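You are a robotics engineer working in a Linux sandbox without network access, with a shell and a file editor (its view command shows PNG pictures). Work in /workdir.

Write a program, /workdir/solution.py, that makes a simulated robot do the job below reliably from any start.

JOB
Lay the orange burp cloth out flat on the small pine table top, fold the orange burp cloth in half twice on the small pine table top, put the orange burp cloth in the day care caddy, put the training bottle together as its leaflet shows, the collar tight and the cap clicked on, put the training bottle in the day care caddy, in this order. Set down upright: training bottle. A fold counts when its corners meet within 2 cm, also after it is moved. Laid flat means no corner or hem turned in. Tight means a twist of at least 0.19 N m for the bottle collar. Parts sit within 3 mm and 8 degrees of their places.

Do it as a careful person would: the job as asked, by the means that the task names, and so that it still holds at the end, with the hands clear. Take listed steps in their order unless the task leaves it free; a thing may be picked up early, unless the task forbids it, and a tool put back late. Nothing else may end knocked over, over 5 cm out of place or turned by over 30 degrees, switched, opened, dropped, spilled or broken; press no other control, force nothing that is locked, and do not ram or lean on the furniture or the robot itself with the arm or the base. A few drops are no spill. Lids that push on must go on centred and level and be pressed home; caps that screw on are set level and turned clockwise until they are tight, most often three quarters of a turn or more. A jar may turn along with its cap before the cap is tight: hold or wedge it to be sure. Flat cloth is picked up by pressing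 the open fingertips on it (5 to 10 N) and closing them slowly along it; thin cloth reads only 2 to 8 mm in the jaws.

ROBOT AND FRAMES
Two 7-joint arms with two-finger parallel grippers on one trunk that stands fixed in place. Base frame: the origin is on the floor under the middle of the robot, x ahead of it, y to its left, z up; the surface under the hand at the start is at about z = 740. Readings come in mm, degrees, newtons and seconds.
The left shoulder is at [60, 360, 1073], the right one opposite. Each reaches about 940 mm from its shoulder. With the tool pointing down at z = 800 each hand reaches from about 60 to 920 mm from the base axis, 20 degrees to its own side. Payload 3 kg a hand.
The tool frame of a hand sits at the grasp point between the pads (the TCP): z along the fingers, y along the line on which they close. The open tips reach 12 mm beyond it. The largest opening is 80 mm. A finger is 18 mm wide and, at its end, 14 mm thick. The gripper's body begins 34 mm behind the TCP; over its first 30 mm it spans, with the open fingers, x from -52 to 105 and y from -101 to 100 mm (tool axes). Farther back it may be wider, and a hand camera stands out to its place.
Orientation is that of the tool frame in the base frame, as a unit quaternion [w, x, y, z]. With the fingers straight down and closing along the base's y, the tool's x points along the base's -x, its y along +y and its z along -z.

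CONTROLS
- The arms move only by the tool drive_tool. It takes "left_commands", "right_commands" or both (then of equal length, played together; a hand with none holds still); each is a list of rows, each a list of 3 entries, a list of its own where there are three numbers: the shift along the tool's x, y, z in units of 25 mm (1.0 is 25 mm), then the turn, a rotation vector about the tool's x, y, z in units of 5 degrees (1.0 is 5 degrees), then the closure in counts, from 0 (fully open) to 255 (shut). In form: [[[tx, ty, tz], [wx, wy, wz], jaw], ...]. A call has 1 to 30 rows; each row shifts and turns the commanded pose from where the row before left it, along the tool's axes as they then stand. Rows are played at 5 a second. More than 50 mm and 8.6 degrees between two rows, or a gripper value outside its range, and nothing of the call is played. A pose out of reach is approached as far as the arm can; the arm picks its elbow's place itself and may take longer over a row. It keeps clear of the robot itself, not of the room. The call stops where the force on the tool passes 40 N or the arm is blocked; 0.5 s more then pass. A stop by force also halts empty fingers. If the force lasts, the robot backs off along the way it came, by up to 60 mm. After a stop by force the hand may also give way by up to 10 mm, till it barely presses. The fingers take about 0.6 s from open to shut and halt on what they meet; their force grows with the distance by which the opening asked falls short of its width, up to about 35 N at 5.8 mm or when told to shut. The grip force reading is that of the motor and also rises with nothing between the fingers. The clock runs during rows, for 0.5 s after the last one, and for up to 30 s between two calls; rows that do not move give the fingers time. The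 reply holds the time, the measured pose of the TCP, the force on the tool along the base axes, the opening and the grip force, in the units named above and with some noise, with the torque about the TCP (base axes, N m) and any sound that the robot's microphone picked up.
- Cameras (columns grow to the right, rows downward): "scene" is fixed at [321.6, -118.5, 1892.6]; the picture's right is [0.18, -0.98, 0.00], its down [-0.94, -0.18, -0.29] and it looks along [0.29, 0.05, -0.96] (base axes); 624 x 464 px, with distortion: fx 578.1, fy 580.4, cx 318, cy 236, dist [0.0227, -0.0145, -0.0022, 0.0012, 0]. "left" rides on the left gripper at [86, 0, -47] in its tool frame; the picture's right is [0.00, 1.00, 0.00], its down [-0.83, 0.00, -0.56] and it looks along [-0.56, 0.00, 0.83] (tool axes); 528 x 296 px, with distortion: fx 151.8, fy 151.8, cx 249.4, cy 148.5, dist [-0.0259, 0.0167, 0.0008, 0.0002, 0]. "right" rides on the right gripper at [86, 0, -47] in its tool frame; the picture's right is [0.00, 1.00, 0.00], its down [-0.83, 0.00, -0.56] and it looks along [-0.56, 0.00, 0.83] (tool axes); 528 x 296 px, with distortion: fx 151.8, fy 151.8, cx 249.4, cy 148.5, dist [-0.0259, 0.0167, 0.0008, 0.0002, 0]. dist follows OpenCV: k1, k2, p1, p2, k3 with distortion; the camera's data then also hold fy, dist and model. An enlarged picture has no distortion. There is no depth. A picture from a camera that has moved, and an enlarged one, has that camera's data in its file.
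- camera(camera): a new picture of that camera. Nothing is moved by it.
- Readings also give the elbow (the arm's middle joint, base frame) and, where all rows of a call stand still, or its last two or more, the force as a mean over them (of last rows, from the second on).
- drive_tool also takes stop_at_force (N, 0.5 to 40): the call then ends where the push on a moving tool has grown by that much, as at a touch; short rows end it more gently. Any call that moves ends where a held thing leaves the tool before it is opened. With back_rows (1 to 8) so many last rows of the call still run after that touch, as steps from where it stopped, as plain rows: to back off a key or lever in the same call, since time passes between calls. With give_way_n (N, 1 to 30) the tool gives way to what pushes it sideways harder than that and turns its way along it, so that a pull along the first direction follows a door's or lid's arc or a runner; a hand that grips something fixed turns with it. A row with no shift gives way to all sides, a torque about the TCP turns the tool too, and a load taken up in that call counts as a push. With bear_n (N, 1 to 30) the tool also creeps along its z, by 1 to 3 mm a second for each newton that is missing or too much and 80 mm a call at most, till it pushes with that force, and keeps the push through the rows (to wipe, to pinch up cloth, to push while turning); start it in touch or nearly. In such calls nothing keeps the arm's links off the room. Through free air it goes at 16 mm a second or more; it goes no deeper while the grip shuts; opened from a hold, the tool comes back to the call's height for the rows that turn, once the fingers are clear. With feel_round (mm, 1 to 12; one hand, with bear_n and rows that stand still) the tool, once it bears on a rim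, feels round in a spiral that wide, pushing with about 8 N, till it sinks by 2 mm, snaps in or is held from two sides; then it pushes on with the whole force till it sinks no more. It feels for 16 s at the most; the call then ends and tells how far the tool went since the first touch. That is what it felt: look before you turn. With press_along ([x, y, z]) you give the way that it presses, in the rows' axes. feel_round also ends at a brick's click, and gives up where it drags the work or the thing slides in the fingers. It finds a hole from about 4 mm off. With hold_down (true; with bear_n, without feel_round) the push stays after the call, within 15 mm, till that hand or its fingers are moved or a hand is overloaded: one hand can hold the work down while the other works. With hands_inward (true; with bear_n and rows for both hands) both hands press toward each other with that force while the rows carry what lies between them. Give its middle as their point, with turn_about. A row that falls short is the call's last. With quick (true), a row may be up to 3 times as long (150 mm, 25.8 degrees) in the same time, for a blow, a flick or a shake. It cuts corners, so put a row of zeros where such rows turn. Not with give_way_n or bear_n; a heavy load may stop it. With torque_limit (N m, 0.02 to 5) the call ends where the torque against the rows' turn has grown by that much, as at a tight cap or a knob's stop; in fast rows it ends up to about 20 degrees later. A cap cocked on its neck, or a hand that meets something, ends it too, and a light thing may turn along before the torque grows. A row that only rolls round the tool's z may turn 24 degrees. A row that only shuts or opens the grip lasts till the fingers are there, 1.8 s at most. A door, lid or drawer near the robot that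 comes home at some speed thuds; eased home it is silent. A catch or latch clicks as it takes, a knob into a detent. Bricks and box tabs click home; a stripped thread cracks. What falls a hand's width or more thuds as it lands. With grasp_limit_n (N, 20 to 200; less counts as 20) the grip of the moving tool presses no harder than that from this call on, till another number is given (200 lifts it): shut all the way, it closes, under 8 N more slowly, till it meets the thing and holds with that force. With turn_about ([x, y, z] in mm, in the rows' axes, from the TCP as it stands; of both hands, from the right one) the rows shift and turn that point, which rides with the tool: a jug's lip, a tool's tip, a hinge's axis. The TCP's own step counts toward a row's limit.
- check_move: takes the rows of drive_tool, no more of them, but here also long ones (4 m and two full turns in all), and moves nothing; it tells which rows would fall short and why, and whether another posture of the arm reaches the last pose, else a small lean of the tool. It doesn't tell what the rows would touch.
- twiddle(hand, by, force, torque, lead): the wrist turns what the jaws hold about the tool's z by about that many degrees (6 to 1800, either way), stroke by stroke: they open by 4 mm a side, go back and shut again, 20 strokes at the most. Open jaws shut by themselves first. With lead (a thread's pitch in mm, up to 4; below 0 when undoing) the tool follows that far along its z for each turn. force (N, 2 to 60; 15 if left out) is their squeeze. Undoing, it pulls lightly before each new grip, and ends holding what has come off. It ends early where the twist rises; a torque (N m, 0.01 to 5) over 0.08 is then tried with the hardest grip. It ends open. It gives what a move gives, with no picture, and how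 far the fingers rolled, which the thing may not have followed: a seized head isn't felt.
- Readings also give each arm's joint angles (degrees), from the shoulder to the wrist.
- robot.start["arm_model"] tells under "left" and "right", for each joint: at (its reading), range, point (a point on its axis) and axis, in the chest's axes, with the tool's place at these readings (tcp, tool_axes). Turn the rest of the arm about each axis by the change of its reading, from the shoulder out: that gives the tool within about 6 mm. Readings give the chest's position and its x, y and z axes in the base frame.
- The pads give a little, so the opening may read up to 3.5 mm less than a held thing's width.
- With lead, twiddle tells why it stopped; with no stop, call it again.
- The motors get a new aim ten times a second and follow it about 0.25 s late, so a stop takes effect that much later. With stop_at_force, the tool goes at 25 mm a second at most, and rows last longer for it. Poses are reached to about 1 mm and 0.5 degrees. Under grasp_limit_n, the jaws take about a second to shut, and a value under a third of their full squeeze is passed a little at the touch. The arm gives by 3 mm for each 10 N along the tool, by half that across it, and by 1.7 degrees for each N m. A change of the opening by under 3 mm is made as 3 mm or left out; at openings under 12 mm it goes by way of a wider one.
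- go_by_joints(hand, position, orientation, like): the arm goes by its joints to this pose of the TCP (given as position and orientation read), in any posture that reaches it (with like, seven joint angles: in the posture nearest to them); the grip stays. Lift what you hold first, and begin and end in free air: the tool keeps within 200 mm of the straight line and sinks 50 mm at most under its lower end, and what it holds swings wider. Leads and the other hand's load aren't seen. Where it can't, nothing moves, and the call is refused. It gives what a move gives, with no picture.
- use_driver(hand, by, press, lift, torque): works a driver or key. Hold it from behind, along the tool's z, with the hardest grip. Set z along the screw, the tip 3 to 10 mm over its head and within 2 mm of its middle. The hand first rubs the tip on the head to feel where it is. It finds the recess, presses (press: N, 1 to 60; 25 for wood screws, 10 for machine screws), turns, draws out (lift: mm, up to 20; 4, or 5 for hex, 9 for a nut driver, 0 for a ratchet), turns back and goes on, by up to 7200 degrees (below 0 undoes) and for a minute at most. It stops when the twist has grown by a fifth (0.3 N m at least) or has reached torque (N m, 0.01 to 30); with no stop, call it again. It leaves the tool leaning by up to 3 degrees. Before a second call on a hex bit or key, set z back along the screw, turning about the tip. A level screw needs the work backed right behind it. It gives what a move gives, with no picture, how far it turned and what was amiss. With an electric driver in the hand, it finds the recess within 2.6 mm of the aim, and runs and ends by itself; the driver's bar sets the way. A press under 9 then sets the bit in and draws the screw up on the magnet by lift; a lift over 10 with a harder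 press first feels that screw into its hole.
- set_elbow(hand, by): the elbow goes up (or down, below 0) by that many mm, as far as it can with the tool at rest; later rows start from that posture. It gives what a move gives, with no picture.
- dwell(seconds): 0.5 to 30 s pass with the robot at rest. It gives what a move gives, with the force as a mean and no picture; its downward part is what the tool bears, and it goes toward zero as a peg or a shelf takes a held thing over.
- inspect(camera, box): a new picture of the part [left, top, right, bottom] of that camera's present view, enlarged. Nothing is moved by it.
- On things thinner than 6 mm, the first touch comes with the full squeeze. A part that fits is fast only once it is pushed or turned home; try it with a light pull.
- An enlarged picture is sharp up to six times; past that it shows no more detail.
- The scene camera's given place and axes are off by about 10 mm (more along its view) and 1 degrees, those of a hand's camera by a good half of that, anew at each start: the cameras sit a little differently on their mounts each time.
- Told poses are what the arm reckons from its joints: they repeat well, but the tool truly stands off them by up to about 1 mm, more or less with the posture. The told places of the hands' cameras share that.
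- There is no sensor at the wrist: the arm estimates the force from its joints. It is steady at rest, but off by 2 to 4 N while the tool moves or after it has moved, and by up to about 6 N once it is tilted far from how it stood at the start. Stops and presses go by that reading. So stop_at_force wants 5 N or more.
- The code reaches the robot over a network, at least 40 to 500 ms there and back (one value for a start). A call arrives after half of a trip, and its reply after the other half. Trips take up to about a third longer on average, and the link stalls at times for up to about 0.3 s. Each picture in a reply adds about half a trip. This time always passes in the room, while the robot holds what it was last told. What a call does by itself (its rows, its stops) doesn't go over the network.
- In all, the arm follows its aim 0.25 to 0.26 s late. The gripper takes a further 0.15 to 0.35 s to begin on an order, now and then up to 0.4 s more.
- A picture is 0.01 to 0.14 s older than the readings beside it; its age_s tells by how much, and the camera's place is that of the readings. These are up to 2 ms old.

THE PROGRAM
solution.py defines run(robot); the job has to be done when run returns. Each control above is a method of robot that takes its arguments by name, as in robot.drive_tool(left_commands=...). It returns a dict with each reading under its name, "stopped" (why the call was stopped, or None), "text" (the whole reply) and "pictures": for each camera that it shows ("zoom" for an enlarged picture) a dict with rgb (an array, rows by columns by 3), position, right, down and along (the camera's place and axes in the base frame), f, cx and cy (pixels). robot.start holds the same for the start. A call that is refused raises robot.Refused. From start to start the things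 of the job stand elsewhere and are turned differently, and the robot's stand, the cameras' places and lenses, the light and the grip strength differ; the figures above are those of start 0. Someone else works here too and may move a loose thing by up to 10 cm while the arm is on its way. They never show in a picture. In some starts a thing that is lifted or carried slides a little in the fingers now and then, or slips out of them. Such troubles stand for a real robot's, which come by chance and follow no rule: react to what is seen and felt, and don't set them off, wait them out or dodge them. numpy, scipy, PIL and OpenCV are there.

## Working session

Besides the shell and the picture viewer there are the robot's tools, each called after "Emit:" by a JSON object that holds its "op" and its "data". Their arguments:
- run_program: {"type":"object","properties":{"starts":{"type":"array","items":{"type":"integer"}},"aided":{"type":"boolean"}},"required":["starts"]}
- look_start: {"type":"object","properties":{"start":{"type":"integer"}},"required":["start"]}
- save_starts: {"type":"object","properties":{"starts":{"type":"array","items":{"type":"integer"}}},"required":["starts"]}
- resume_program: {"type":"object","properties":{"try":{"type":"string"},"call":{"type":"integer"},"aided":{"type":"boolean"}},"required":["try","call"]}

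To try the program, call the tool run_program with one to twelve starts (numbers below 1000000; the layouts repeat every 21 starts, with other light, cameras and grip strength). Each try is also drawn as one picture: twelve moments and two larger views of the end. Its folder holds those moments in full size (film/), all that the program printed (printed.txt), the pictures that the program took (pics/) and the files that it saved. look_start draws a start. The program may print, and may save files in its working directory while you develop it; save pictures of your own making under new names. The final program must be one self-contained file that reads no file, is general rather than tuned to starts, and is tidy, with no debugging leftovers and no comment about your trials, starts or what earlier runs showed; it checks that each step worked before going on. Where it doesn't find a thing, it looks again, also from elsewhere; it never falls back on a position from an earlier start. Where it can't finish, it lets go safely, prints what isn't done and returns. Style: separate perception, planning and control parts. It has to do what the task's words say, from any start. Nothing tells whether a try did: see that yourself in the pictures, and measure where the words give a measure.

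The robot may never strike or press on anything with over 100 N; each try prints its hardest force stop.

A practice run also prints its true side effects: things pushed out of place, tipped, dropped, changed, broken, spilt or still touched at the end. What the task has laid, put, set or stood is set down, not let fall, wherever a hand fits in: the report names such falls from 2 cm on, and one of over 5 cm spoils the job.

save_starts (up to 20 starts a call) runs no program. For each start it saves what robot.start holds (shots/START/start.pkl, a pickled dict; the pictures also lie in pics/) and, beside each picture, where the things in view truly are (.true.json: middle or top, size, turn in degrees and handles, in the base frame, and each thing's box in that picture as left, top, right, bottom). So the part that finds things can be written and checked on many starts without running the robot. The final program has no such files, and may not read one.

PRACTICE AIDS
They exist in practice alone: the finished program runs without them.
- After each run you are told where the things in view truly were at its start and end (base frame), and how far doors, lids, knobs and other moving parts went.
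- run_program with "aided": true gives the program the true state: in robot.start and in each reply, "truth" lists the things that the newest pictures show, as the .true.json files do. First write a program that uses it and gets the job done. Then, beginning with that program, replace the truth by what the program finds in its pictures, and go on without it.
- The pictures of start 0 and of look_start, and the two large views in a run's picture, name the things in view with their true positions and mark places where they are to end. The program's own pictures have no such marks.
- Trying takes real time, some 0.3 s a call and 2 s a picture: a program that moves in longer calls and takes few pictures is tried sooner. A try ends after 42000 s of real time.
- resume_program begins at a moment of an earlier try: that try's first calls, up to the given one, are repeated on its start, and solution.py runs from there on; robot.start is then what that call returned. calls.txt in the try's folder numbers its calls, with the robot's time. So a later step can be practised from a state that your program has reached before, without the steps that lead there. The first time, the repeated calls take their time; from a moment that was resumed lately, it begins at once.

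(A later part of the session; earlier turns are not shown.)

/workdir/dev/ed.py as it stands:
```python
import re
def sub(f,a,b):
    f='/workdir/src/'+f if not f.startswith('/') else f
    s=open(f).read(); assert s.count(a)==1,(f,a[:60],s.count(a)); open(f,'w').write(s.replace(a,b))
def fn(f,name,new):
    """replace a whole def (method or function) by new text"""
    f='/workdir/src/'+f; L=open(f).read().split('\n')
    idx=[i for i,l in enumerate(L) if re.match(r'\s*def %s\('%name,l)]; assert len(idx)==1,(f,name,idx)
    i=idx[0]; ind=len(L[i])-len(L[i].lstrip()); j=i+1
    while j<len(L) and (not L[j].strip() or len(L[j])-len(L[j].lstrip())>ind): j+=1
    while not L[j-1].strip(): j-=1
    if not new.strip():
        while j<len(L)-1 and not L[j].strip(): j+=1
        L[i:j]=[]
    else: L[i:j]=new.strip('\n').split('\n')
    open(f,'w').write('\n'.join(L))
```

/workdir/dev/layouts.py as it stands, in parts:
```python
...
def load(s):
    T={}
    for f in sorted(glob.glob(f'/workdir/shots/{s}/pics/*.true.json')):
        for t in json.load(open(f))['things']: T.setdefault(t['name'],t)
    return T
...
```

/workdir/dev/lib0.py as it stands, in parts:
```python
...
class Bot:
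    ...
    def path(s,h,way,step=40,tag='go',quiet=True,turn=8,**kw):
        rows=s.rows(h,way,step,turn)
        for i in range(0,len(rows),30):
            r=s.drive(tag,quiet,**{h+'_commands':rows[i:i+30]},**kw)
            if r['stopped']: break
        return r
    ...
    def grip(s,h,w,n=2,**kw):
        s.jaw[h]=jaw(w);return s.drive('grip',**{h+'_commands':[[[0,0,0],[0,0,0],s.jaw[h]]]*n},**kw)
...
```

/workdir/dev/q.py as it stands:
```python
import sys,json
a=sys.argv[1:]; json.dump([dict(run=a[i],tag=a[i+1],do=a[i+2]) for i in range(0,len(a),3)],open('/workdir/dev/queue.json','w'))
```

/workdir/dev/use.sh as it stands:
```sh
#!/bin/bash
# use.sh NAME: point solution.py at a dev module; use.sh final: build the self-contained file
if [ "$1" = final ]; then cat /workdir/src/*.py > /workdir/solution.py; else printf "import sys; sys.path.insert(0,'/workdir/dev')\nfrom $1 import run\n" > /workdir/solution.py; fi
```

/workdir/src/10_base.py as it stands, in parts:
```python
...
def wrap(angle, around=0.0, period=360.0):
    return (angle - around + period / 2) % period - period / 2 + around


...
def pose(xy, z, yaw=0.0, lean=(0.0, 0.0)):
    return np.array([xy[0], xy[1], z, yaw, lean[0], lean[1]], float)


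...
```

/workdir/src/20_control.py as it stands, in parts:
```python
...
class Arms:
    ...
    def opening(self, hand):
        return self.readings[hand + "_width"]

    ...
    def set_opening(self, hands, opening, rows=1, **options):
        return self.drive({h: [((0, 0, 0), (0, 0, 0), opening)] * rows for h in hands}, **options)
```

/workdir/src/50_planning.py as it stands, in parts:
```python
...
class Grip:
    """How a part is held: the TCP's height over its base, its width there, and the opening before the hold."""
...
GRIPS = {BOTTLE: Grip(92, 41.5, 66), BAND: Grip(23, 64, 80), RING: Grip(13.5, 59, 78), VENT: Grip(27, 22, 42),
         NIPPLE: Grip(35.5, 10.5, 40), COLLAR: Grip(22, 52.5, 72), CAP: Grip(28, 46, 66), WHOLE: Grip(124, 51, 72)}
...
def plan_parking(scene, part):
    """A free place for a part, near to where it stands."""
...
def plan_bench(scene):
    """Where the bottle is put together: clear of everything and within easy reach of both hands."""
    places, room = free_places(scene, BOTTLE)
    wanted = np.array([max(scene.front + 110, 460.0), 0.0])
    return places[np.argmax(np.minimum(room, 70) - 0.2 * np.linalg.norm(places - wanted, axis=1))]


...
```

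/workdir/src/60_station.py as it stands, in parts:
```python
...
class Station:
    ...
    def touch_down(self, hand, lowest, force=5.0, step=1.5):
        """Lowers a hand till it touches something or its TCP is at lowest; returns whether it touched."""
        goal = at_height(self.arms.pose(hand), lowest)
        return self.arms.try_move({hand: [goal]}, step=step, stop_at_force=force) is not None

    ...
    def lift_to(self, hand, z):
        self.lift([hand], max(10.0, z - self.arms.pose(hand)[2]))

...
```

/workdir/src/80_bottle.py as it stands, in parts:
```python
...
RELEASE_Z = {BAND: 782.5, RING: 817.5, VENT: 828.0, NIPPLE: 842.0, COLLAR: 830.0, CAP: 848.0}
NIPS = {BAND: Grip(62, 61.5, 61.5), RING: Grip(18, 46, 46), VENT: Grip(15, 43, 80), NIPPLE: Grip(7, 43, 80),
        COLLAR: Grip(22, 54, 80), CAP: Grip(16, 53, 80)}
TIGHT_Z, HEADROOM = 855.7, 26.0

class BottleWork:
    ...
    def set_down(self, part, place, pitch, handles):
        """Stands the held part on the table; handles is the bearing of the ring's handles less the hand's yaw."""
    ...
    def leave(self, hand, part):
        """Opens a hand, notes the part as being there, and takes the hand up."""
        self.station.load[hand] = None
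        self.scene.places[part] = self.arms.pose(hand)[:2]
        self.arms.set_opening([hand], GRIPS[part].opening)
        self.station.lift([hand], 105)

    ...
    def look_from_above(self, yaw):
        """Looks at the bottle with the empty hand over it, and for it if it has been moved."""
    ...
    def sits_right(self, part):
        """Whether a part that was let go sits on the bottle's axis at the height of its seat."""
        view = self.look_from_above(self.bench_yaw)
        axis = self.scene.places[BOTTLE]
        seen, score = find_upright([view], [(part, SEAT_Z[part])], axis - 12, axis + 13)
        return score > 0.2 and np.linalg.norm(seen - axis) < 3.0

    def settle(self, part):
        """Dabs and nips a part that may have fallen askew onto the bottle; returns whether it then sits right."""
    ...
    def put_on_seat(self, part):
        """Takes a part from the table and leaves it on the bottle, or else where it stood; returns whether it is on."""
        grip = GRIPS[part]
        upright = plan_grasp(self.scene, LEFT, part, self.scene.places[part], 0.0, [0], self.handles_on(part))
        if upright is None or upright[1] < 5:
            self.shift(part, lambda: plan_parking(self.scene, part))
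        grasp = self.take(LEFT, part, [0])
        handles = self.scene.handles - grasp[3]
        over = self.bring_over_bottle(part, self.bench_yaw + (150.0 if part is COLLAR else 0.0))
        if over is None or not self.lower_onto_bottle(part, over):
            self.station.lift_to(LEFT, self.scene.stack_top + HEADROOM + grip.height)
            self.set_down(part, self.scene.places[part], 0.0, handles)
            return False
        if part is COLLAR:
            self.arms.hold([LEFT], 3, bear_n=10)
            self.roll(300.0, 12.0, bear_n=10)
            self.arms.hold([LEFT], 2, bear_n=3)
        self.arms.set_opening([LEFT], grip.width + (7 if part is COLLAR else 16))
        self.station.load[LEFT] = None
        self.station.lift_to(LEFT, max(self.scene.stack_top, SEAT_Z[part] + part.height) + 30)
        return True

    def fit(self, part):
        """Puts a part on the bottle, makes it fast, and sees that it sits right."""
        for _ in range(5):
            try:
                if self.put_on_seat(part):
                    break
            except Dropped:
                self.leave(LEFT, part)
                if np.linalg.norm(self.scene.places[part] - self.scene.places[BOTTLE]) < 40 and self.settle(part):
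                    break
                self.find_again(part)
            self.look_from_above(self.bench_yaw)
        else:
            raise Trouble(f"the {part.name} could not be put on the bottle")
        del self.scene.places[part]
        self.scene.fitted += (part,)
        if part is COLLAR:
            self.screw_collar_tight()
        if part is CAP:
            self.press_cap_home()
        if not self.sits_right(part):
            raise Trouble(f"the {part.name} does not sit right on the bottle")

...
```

Emit:
{"op": "resume_program", "data": {"try": "117_start226", "call": 313, "aided": true}}

```text
start 226: the program ran to its end; ended at 1003 s after 248 calls; force stops 0; side effects: tb handles on the floor; picture: runs/133_start226/film.png
truly, at the start (base frame, mm): orange burp cloth middle [563.0, -112.0, 751.0], its own corners [[468.0, -212.0, 741.0], [704.0, -277.0, 746.0], [660.0, -10.0, 741.0], [422.0, 53.0, 742.0]], 60% lying open; small pine table top top [710.0, -82.0, 740.0], turned 90.0 degrees; day caddy top [570.0, -395.0, 744.0], turned -90.0 degrees; training bottle middle [642.0, 142.0, 789.0], turned -60.0 degrees; name band middle [778.0, 101.0, 749.0], turned 35.0 degrees; handle ring middle [475.0, 240.0, 757.0], turned 166.0 degrees; air vent middle [464.0, 346.0, 751.0], turned 78.0 degrees; bottle nipple middle [476.0, 145.0, 758.0], turned 165.0 degrees; bottle collar middle [590.0, 269.0, 752.0], turned 18.0 degrees; travel cap middle [753.0, 310.0, 761.0], turned 30.0 degrees; day care caddy middle [570.0, -395.0, 770.0], turned -90.0 degrees; lemon bar middle [500.0, 483.0, 754.0], turned -89.0 degrees; chocolate chip blondie middle [610.0, 483.0, 754.0], turned -93.0 degrees; bottle leaflet middle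 [947.0, -118.0, 873.0], turned -87.0 degrees
truly, at the end (base frame, mm): orange burp cloth middle [581.0, -394.0, 747.0], its own corners [[491.0, -331.0, 745.0], [489.0, -334.0, 745.0], [493.0, -338.0, 748.0], [482.0, -335.0, 746.0]], 27% lying open; small pine table top top [710.0, -82.0, 740.0], turned 90.0 degrees; day caddy top [570.0, -395.0, 744.0], turned -90.0 degrees; training bottle middle [456.0, 0.0, 789.0], turned -62.0 degrees; name band middle [457.0, -1.0, 754.0], turned 114.0 degrees; handle ring middle [206.0, 242.0, 17.0], turned 76.0 degrees; air vent middle [464.0, 346.0, 751.0], turned 78.0 degrees; bottle nipple middle [576.0, 170.0, 758.0], turned 162.0 degrees; bottle collar middle [590.0, 269.0, 752.0], turned 18.0 degrees; travel cap middle [753.0, 310.0, 761.0], turned 30.0 degrees; day care caddy middle [570.0, -395.0, 770.0], turned -90.0 degrees; lemon bar middle [500.0, 483.0, 754.0], turned -89.0 degrees; fudge brownie middle [500.0, 558.0, 754.0], turned -87.0 degrees; small baking sheet middle [555.0, 520.0, 746.0], turned -90.0 degrees; chocolate chip blondie middle [610.0, 483.0, 754.0], turned -93.0 degrees; raspberry bar middle [610.0, 558.0, 754.0], turned -91.0 degrees
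```

```bash
cd /workdir && grep -E "^13[23]" dev/results.txt; for r in 132 133; do cut -c1-170 runs/$r*/steps.log | grep -E "settle|sits_right|!|stand_up|find_lie|find_patch"; done
```

```text
132 name band off 12 -> [  1.6  12.2 120. ] tilt 0
132 handle ring off 8 -> [ 96.9  15.2 -78. ] tilt 0
132 air vent off 8 -> [1.1 0.8 8. ] tilt 30
132 TROUBLE there is no way to stand the air vent up
133 name band off 22 -> [-49.4  85.2  20. ] tilt 90
133 handle ring off 16 -> [-250.9  240.5 -817. ] tilt 3
133 TROUBLE the handle ring was not found on the table
32 ! put_on_seat name band test
77 sits_right name band -> False
77 settle name band -> False
89 find_patch -> ([494.5 152.6] 0.23)
125 sits_right name band -> True
139 ! put_on_seat handle ring test
182 sits_right handle ring -> False
182 settle handle ring -> False
194 find_patch -> ([538.5  -7.4] 0.37)
234 sits_right handle ring -> True
248 ! put_on_seat air vent test
282 sits_right air vent -> False
282 settle air vent -> False
293 find_patch -> ([458.5   0.6] 0.85)
309 find_lie (. . .) air vent ((air vent 740.00)) [458.5   0.6] -> (Lie[466.5 -25.6 774.2] t100 b100 0.21) (mid [464.6 -15.  772.3] true {'centre': [458.0, 0.0, 847.0], '
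311 ! stand_up air vent Lie[466.5 -25.6 774.2] t100 b100 there is no way to stand the air vent up
311 ! find_again air vent there is no way to stand the air vent up
311 ! fit air vent there is no way to stand the air vent up
311 ! assemble there is no way to stand the air vent up
32 ! put_on_seat name band test
76 sits_right name band -> False
76 settle name band -> False
88 find_patch -> ([406.5  84.6] 0.52)
98 find_lie (. . .) name band ((name band 740.00)) [406.5  84.6] -> (Lie[402.7  70.5 772.6] t90 b130 0.65) (mid [396.9  77.4 772.6] true {'centre': [396.0, 78.0, 773.0], 
110 stand_up name band Lie[402.7  70.5 772.6] t90 b130 -> None
117 find_patch -> ([398.5 112.6] 0.19)
152 sits_right name band -> True
166 ! put_on_seat handle ring test
210 sits_right handle ring -> False
210 settle handle ring -> False
222 find_patch -> ([ 350.5 -299.4] 0.00)
229 find_patch -> ([ 350.5 -299.4] 0.00)
235 find_patch -> ([ 350.5 -299.4] 0.00)
248 find_patch -> ([ 350.5 -299.4] 0.00)
248 ! find_again handle ring the handle ring was not found on the table
248 ! fit handle ring the handle ring was not found on the table
248 ! assemble the handle ring was not found on the table
```

```bash
cd /workdir && grep -E "^(2[6-9]|3[0-9]|4[0-9]|13[5-9]|14[0-2]|24[5-9]|25[0-9]|26[0-9]|27[0-9]) " runs/132*/calls.log | sed -E 's/ E\[[^]]*\]//; s/\["(right|left) joints[^"]*"//' | cut -c1-170 | grep -v inspect; grep -E "find_upright \(?(\. \. \.\) \()?\(name" runs/132*/steps.log | cut -c1-200 | head -5
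```

```text
26 631.3 drive_tool  l[3] [777.2, 101.1, 776.2] F[-4.1, -0.4, -1.4] Tz-0.01 w64.1 g16.8 ]
27 635.0 drive_tool  l[14] [591.4, 49.9, 777.5] F[-1.6, -0.7, 0.1] Tz-0.12 w64.1 g17.7 ]
28 637.5 drive_tool  l[8] [590.4, 49.5, 886.2] F[-2.2, -0.7, -0.8] Tz-0.02 w64.1 g17.5 ]
29 640.4 drive_tool  l[10] [457.6, 12.7, 887.5] F[-2.7, 0.7, -1.4] Tz0.12 w64.1 g18.0 ]
30 641.5 drive_tool  l[1] [457.6, 13.1, 885.8] F[-2.5, -0.3, -2.5] Tz0.11 w64.1 g17.0 ]
31 643.8 drive_tool  l[6] [457.5, 12.9, 886.0] F[-3.0, 0.7, -2.0] Tz0.05 w79.9 g0.0 ]
32 None camera {'camera': 'left'} 
33 645.5 drive_tool  l[1] [457.5, 12.9, 886.0] F[-2.9, 0.7, -2.0] Tz0.05 w79.9 g0.0 ]
34 646.8 drive_tool  l[2] [457.5, 12.9, 896.1] F[-3.1, 2.1, -0.1] Tz-0.14 w79.9 g0.1 ]
35 648.5 drive_tool  l[4] [457.3, 12.4, 991.7] F[-1.5, 0.0, 0.4] Tz0.09 w79.9 g0.0 ]
36 650.2 drive_tool  l[2] [457.1, 12.0, 949.1] F[-4.0, -0.1, -0.4] Tz0.02 w61.9 g0.1 ]
37 653.1 drive_tool  l[10] [456.6, 0.9, 950.3] F[-1.1, -0.9, -0.2] Tz-0.03 w61.9 g0.0 ]
38 654.4 drive_tool  l[2] [456.7, 0.8, 908.1] F[-2.4, -0.1, -0.6] Tz0.01 w61.9 g0.0 ]
40 656.1 drive_tool  l[1] [456.6, 1.1, 893.6] F[-2.7, -0.5, -0.7] Tz-0.01 w61.9 g0.1 ]
41 661.4 drive_tool {'stop_at_force': 6.0} l[22] [456.6, 0.9, 805.3] F[-1.0, 1.3, -1.6] Tz-0.04 w61.9 g0.0 ]
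42 662.5 drive_tool {'grasp_limit_n': 20} l[1] [456.6, 0.9, 805.4] F[-1.0, 1.4, -1.6] Tz-0.03 w61.9 g0.0 ]
43 663.6 drive_tool  l[1] [456.6, 0.9, 805.4] F[-1.1, 1.4, -1.5] Tz-0.03 w61.9 g0.0 ]
44 665.1 drive_tool  l[2] [456.6, 1.0, 815.5] F[-2.9, -1.9, -1.1] Tz-0.12 w61.9 g0.2 ]
45 666.8 drive_tool  l[4] [456.2, 0.8, 908.0] F[-4.4, -0.6, 0.9] Tz0.01 w61.9 g0.1 ]
46 670.0 drive_tool  l[12] [455.9, 0.7, 907.0] F[-2.3, -0.8, -2.2] Tz-0.01 w61.9 g0.2 ]
47 671.2 drive_tool  l[1] [456.7, 1.3, 908.2] F[-3.2, -1.2, 0.1] Tz-0.04 w61.9 g0.0 ]
49 672.9 drive_tool  l[1] [455.5, 0.0, 894.0] F[-3.7, -0.1, 1.1] Tz0.09 w61.9 g0.0 ]
135 814.5 drive_tool  l[8] [447.3, 107.2, 878.3] F[-3.8, 0.2, 0.3] Tz0.02 w58.3 g17.9 ]
136 817.1 drive_tool  l[8] [462.4, 3.8, 877.0] F[-5.3, -1.0, -1.2] Tz0.08 w58.3 g17.8 ]
137 818.2 drive_tool  l[1] [462.5, 4.8, 877.7] F[-4.3, -1.3, -1.3] Tz-0.08 w58.3 g18.2 ]
138 820.7 drive_tool  l[6] [462.5, 4.9, 877.7] F[-4.3, -1.2, -1.2] Tz-0.07 w79.6 g0.1 ]
139 None camera {'camera': 'left'} 
140 822.4 drive_tool  l[1] [462.5, 4.9, 877.7] F[-4.2, -1.2, -1.2] Tz-0.09 w79.6 g0.1 ]
141 823.7 drive_tool  l[2] [462.4, 5.0, 887.8] F[-3.5, -0.1, -0.9] Tz-0.11 w79.6 g0.1 ]
142 825.4 drive_tool  l[4] [462.5, 5.5, 982.9] F[-4.4, -1.0, -0.7] Tz0.11 w79.6 g0.0 ]
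245 998.2 drive_tool  l[8] [464.6, 3.0, 890.4] F[-2.7, 1.3, -0.1] Tz-0.17 w21.6 g17.7 ]
246 999.3 drive_tool  l[1] [464.9, 1.9, 890.6] F[-3.8, 0.7, -0.1] Tz-0.07 w21.6 g17.1 ]
247 1002.2 drive_tool  l[6] [464.8, 1.9, 890.5] F[-3.7, 0.6, 0.0] Tz-0.08 w79.9 g0.1 ]
248 None camera {'camera': 'left'} 
249 1006.1 drive_tool  l[1] [464.8, 1.9, 890.5] F[-3.7, 0.6, 0.0] Tz-0.09 w41.0 g0.0 ]
250 1007.4 drive_tool  l[2] [464.8, 2.1, 900.7] F[-2.8, 0.2, -1.5] Tz0.0 w41.0 g0.1 ]
251 1009.1 drive_tool  l[4] [464.9, 1.8, 995.6] F[-2.9, -1.3, -1.7] Tz-0.19 w41.0 g0.1 ]
252 1010.4 drive_tool  l[2] [464.8, 1.8, 950.7] F[-3.2, -1.3, 0.5] Tz0.08 w79.9 g0.2 ]
253 1013.3 drive_tool  l[10] [457.1, -0.4, 949.1] F[-2.7, 0.6, -2.3] Tz0.03 w79.9 g0.0 ]
254 1014.5 drive_tool  l[2] [456.5, -1.3, 907.7] F[-4.7, 1.1, -0.7] Tz-0.05 w79.9 g0.0 ]
256 1016.3 drive_tool  l[1] [457.0, -0.7, 893.3] F[-4.0, -1.3, 0.5] Tz-0.12 w79.9 g0.0 ]
257 1019.8 drive_tool {'stop_at_force': 6.0} l[13] [458.0, -0.1, 842.7] F[-4.3, 1.5, 0.0] Tz-0.02 w79.9 g0.0 ]
258 1022.1 drive_tool {'grasp_limit_n': 20} l[1] [458.0, 0.0, 842.7] F[-4.3, 1.4, -0.1] Tz-0.02 w42.8 g0.1 ]
259 1023.6 drive_tool  l[1] [458.0, 0.0, 842.7] F[-4.3, 1.5, -0.1] Tz-0.02 w79.9 g0.1 ]
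260 1024.8 drive_tool  l[2] [457.7, -0.2, 852.9] F[-5.1, -1.3, 0.3] Tz-0.03 w79.9 g0.1 ]
261 1026.3 drive_tool  l[2] [457.5, 0.2, 907.7] F[-3.5, 0.4, -0.6] Tz0.09 w79.9 g0.1 ]
262 1029.6 drive_tool  l[12] [457.8, 0.2, 907.3] F[-3.8, 0.4, -0.6] Tz-0.04 w79.9 g0.0 ]
263 1030.7 drive_tool  l[1] [457.7, 0.4, 908.1] F[-4.5, -0.2, -1.1] Tz-0.07 w79.9 g0.0 ]
265 1032.5 drive_tool  l[1] [455.9, -0.8, 892.7] F[-4.6, 0.1, -0.5] Tz-0.03 w79.9 g0.0 ]
266 1036.0 drive_tool {'stop_at_force': 6.0} l[13] [456.3, -1.6, 844.1] F[-4.7, -1.2, -1.0] Tz0.04 w79.9 g0.0 ]
267 1038.3 drive_tool {'grasp_limit_n': 20} l[1] [456.1, -1.0, 843.8] F[-4.7, -1.5, -1.0] Tz0.04 w42.8 g0.0 ]
268 1039.8 drive_tool  l[1] [456.1, -1.0, 843.7] F[-4.6, -1.6, -1.0] Tz0.04 w79.9 g0.1 ]
269 1041.3 drive_tool  l[2] [456.2, -0.7, 853.5] F[-3.5, 0.8, -2.1] Tz-0.05 w79.9 g0.0 ]
270 1042.6 drive_tool  l[2] [456.1, -1.3, 907.8] F[-3.4, -0.2, -1.3] Tz0.09 w79.9 g0.0 ]
271 1045.9 drive_tool  l[12] [456.7, -0.4, 908.3] F[-4.0, -0.7, -2.3] Tz0.06 w79.9 g0.0 ]
272 1047.0 drive_tool  l[1] [456.7, -0.3, 908.1] F[-5.1, -1.8, -2.1] Tz0.14 w79.9 g0.1 ]
274 1048.7 drive_tool  l[1] [458.0, -0.2, 892.9] F[-4.0, 0.5, -2.3] Tz-0.04 w79.9 g0.0 ]
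275 1052.2 drive_tool {'stop_at_force': 6.0} l[13] [457.6, 0.2, 842.5] F[-4.1, 0.5, 0.0] Tz0.03 w79.9 g0.0 ]
276 1054.5 drive_tool {'grasp_limit_n': 20} l[1] [457.3, -0.0, 842.7] F[-3.5, -0.2, -1.4] Tz-0.05 w42.8 g0.0 ]
277 1056.0 drive_tool  l[1] [457.3, -0.0, 842.7] F[-3.4, -0.1, -1.4] Tz-0.05 w79.9 g0.1 ]
278 1057.3 drive_tool  l[2] [457.6, 0.0, 853.1] F[-3.6, -0.6, -0.5] Tz0.09 w79.9 g0.1 ]
279 1058.6 drive_tool  l[2] [456.9, -0.0, 908.3] F[-3.7, 0.1, -1.6] Tz0.01 w79.9 g0.0 ]
22 find_upright ((name band 740.00)) [758.8  79.9] [799.8 120.9] -> ([778.  100.9] 0.82) (err [ 0.  -0.1] tz 740.00 tilt 0)
77 find_upright ((name band 744.00)) [444.1 -11.5] [469.1  13.5] -> ([439.1 -16.5] 0.00) (err [-18.9 -29.5] tz 863.00 tilt 0)
99 find_upright (. . .) ((name band 740.00)) [434.5  92.6] [555.5 213.6] -> ([487.  129.6] 0.82) (err [ 29.  116.6] tz 863.00 tilt 0)
106 find_upright ((name band 740.00)) [467.  109.6] [508.  150.6] -> ([486.  130.1] 0.77) (err [ 28.  117.1] tz 863.00 tilt 0)
115 find_upright ((name band 864.50)) [431.6 -24.3] [480.6  24.7] 2.00 -> ([455.1   0.2] 0.67) (err [-0.9  1.2] tz 863.00 tilt 179)
```

```bash
cd /workdir && cat > /tmp/e.py <<'E'
import sys,re,glob; sys.path.insert(0,'/workdir/dev')
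from ed import *
sub('80_bottle.py','''NIPS = {BAND: Grip(62, 61.5, 61.5), RING: Grip(18, 46, 46), VENT: Grip(15, 43, 80), NIPPLE: Grip(7, 43, 80),
        COLLAR: Grip(22, 54, 80), CAP: Grip(16, 53, 80)}
''','''FEELING_Z = {BAND: 815.0, RING: 833.0, VENT: 852.0, NIPPLE: 864.0, COLLAR: 855.0, CAP: 872.0}
WIDTH_WITHOUT = {BAND: 61.5, RING: 48.0, VENT: 8.0, NIPPLE: 8.0, COLLAR: 39.0, CAP: 28.0}
''')
fn('80_bottle.py','settle','''
    def put_aside(self, part, place, handles):
        self.station.lift_to(LEFT, self.scene.stack_top + HEADROOM + GRIPS[part].height)
        self.set_down(part, place, 0.0, handles)

    def take_back(self, part):
        """Feels for a part that may have fallen onto the bottle, and returns it to the table if it is there."""
        scene, arms = self.scene, self.arms
        arms.asked_opening[LEFT] = FULL_OPENING
        self.look_from_above(wrap(scene.handles, self.bench_yaw, 180.0) if RING in scene.fitted else arms.pose(LEFT)[3])
        self.station.touch_down(LEFT, FEELING_Z[part], force=6.0, step=5.0)
        with suppress(Dropped):
            arms.set_opening([LEFT], 0.0, rows=3, grasp_limit_n=20)
            if arms.opening(LEFT) > WIDTH_WITHOUT[part]:
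                self.station.load[LEFT] = part
                self.put_aside(part, plan_parking(scene, part), 0.0)
                return
        self.leave(LEFT, part)
''')
sub('80_bottle.py','''            self.station.lift_to(LEFT, self.scene.stack_top + HEADROOM + grip.height)
            self.set_down(part, self.scene.places[part], 0.0, handles)
''','''            self.put_aside(part, self.scene.places[part], handles)
''')
sub('80_bottle.py','''                if np.linalg.norm(self.scene.places[part] - self.scene.places[BOTTLE]) < 40 and self.settle(part):
                    break
''','''                if np.linalg.norm(self.scene.places[part] - self.scene.places[BOTTLE]) < 40:
                    if part is BAND and self.sits_right(part):
                        break
                    self.take_back(part)
''')
sub('50_planning.py','wanted = np.array([max(scene.front + 110, 460.0), 0.0])','wanted = np.array([np.clip(scene.front + 190, 460.0, 600.0), 0.0])')
sub('50_planning.py','clear of everything and within easy reach of both hands','clear of everything, off the edge and within easy reach of both hands')
E
python /tmp/e.py; (cd dev; python t_plan.py | grep -oE "^[0-9]+|bench.*|bad.*|!!!.*" | paste - - | cut -c1-110)
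python dev/q.py 131_start258 packed "drop_each([7,3,8,8,8,8])" 131_start258 packed "drop_each([4,6,4,14,14,14],1)"; dev/use.sh slip
```

```text
0	bench[535.   0.] pack p0 99
1	bench[585.   0.] pack p0 99
2	bench[595.   0.] pack p0 99
3	bench[535.  -0.] pack p0 99
4	bench[585.   0.] pack p0 99
5	bench[455.   0.] vent p6 r29/28 pack p7 99
6	bench[535.  -0.] pack p0 99
7	bench[535.   0.] pack p0 99
8	bench[595.   0.] cap p-6 r68/88 pack p0 99
9	bench[585.  -0.] cap p6 r26/26 pack p0 99
10	bench[455.  -0.] ring p13 r25/52 cap p-20 r13/24 pack p7 99
11	bench[455.   0.] ring p14 r22/48 pack p7 99
12	bench[535.  -0.] band p-7 r9/26 collar p-20 r38/27 pack p0 99
13	bench[535.  -0.] pack p0 99
14	bench[535.  -0.] pack p0 99
15	bench[585.   0.] pack p0 99
16	bench[535.   0.] pack p0 99
17	bench[535.  -0.] nipple p-20 r41/59 pack p0 99
18	bench[455.   0.] ring p26 r35/31 pack p7 99
19	bench[535.   0.] pack p0 99
20	bench[485.   0.] pack p0 99
bad 0	
```

Emit:
{"op": "resume_program", "data": {"try": "131_start258", "call": 278, "aided": true}}

```text
start 258: the program ran to its end; ended at 662 s after 145 calls; force stops 0; side effects: none; picture: runs/134_start258/film.png
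truly, at the start (base frame, mm): orange burp cloth middle [548.0, -111.0, 751.0], its own corners [[453.0, -210.0, 741.0], [689.0, -277.0, 746.0], [645.0, -9.0, 741.0], [406.0, 54.0, 742.0]], 60% lying open; small pine table top top [710.0, -82.0, 740.0], turned 90.0 degrees; day caddy top [570.0, -395.0, 744.0], turned -90.0 degrees; training bottle middle [638.0, 298.0, 789.0], turned 152.0 degrees; name band middle [759.0, 211.0, 749.0], turned 62.0 degrees; handle ring middle [455.0, 172.0, 757.0], turned 56.0 degrees; air vent middle [477.0, 317.0, 751.0], turned 66.0 degrees; bottle nipple middle [637.0, 177.0, 758.0], turned 46.0 degrees; bottle collar middle [741.0, 377.0, 752.0], turned 99.0 degrees; travel cap middle [741.0, 84.0, 761.0], turned -97.0 degrees; day care caddy middle [570.0, -395.0, 770.0], turned -90.0 degrees; bottle leaflet middle [943.0, 0.0, 873.0], turned -88.0 degrees; lemon bar middle [500.0, 483.0, 754.0], turned -89.0 degrees
truly, at the end (base frame, mm): orange burp cloth middle [584.0, -396.0, 747.0], its own corners [[494.0, -335.0, 745.0], [492.0, -338.0, 745.0], [502.0, -333.0, 748.0], [486.0, -333.0, 746.0]], 27% lying open; small pine table top top [710.0, -82.0, 740.0], turned 90.0 degrees; day caddy top [570.0, -395.0, 744.0], turned -90.0 degrees; training bottle middle [538.0, 1.0, 789.0], turned 153.0 degrees; name band middle [538.0, 1.0, 754.0], turned 37.0 degrees; handle ring middle [510.0, 57.0, 757.0], turned -19.0 degrees; air vent middle [477.0, 317.0, 751.0], turned 66.0 degrees; bottle nipple middle [637.0, 177.0, 758.0], turned 46.0 degrees; bottle collar middle [741.0, 377.0, 752.0], turned 99.0 degrees; travel cap middle [741.0, 84.0, 761.0], turned -97.0 degrees; day care caddy middle [570.0, -395.0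, 770.0], turned -90.0 degrees; bottle leaflet middle [943.0, 0.0, 873.0], turned -88.0 degrees
```

Emit:
{"op": "resume_program", "data": {"try": "131_start258", "call": 278, "aided": true}}

```text
start 258: the program ran to its end; ended at 1162 s after 488 calls; force stops 0; side effects: none; picture: runs/135_start258/film.png
truly, at the start (base frame, mm): orange burp cloth middle [548.0, -111.0, 751.0], its own corners [[453.0, -210.0, 741.0], [689.0, -277.0, 746.0], [645.0, -9.0, 741.0], [406.0, 54.0, 742.0]], 60% lying open; small pine table top top [710.0, -82.0, 740.0], turned 90.0 degrees; day caddy top [570.0, -395.0, 744.0], turned -90.0 degrees; training bottle middle [638.0, 298.0, 789.0], turned 152.0 degrees; name band middle [759.0, 211.0, 749.0], turned 62.0 degrees; handle ring middle [455.0, 172.0, 757.0], turned 56.0 degrees; air vent middle [477.0, 317.0, 751.0], turned 66.0 degrees; bottle nipple middle [637.0, 177.0, 758.0], turned 46.0 degrees; bottle collar middle [741.0, 377.0, 752.0], turned 99.0 degrees; travel cap middle [741.0, 84.0, 761.0], turned -97.0 degrees; day care caddy middle [570.0, -395.0, 770.0], turned -90.0 degrees; bottle leaflet middle [943.0, 0.0, 873.0], turned -88.0 degrees; lemon bar middle [500.0, 483.0, 754.0], turned -89.0 degrees
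truly, at the end (base frame, mm): orange burp cloth middle [584.0, -396.0, 747.0], its own corners [[494.0, -335.0, 745.0], [492.0, -338.0, 745.0], [502.0, -333.0, 748.0], [486.0, -333.0, 746.0]], 27% lying open; small pine table top top [710.0, -82.0, 740.0], turned 90.0 degrees; day caddy top [570.0, -395.0, 744.0], turned -90.0 degrees; training bottle middle [537.0, -3.0, 789.0], turned 154.0 degrees; name band middle [536.0, -3.0, 754.0], turned 67.0 degrees; handle ring middle [536.0, -3.0, 835.0], turned -100.0 degrees; air vent middle [536.0, -4.0, 839.0], turned 107.0 degrees; bottle nipple middle [535.0, -3.0, 859.0], turned 113.0 degrees; bottle collar middle [537.0, 9.0, 862.0], turned -122.0 degrees; travel cap middle [741.0, 84.0, 761.0], turned -97.0 degrees; day care caddy middle [570.0, -395.0, 770.0], turned -90.0 degrees; lemon bar middle [500.0, 483.0, 754.0], turned -89.0 degrees; fudge brownie middle [500.0, 558.0, 754.0], turned -87.0 degrees; small baking sheet middle [555.0, 520.0, 746.0], turned -90.0 degrees; chocolate chip blondie middle [610.0, 483.0, 754.0], turned -93.0 degrees; raspberry bar middle [610.0, 558.0, 754.0], turned -91.0 degrees
```

```bash
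cd /workdir && grep -E "^13[45]" dev/results.txt; for r in 134 135; do cut -c1-200 runs/$r*/steps.log | grep -E "put_aside|take_back|sits_right|!|stand_up|find_lie|find_patch"; done
```

```text
134 name band off 7 -> [ 0.1  4.9 63. ] tilt 19
134 handle ring off 3 -> [-26.6  57.4 -78. ] tilt 0
134 TROUBLE the handle ring cannot be reached
135 name band off 4 -> [ 0.5  5.1 63. ] tilt 21
135 handle ring off 6 -> [-107.7    0.1  -78. ] tilt 0
135 air vent off 4 -> [ 7.  10.6 10. ] tilt 0
135 collar off 14 -> [ 6.   8.1 25.5] tilt 36
135 TROUBLE there is no way to stand the collar up
33 ! put_on_seat name band test
40 sits_right name band -> False
52 put_aside name band [545.1 139.3] 0.00 -> None
52 take_back name band -> None
59 find_patch -> ([546.1 115.3] 0.18)
96 sits_right name band -> True
109 ! put_on_seat handle ring test
120 take_back handle ring -> None
131 find_patch -> ([490.1  63.3] 0.37)
145 ! hover_over left handle ring (0 7 -7 14 -14 20 -20 27 34 41) the handle ring cannot be reached
145 ! take left handle ring the handle ring cannot be reached
145 ! shift handle ring the handle ring cannot be reached
145 ! put_on_seat handle ring the handle ring cannot be reached
145 ! fit handle ring the handle ring cannot be reached
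145 ! assemble the handle ring cannot be reached
33 ! put_on_seat name band test
40 sits_right name band -> False
52 put_aside name band [665.1 -40.7] 0.00 -> None
52 take_back name band -> None
64 find_patch -> ([694.1 -24.7] 0.20)
93 ! bring_over_bottle name band -82.30 something slipped out of a hand
93 ! put_on_seat name band something slipped out of a hand
105 find_patch -> ([646.1 -64.7] 0.21)
142 sits_right name band -> True
156 ! put_on_seat handle ring test
168 take_back handle ring -> None
179 find_patch -> ([450.1 -16.7] 0.36)
261 put_aside handle ring [428.1  -0.7] 151.50 -> None
285 sits_right handle ring -> True
298 ! put_on_seat air vent test
315 put_aside air vent [655.1  29.3] 0.00 -> None
315 take_back air vent -> None
327 find_patch -> ([666.1  23.3] 0.69)
369 sits_right air vent -> True
378 ! put_on_seat nipple something slipped out of a hand
387 find_patch -> ([562.1  91.3] 0.64)
435 sits_right nipple -> True
448 ! put_on_seat collar test
460 take_back collar -> None
470 find_patch -> ([534.1  -4.7] 0.81)
486 find_lie (. . .) collar ((collar 740.00)) [534.1  -4.7] -> (Lie[545.6  13.4 776.6] t70 b285 0.20) (mid [548.5   2.5 780.7] true {'centre': [537.0, 9.0, 862.0], 'tilt': 41})
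488 ! stand_up collar Lie[545.6  13.4 776.6] t70 b285 there is no way to stand the collar up
488 ! find_again collar there is no way to stand the collar up
488 ! fit collar there is no way to stand the collar up
488 ! assemble there is no way to stand the collar up
```

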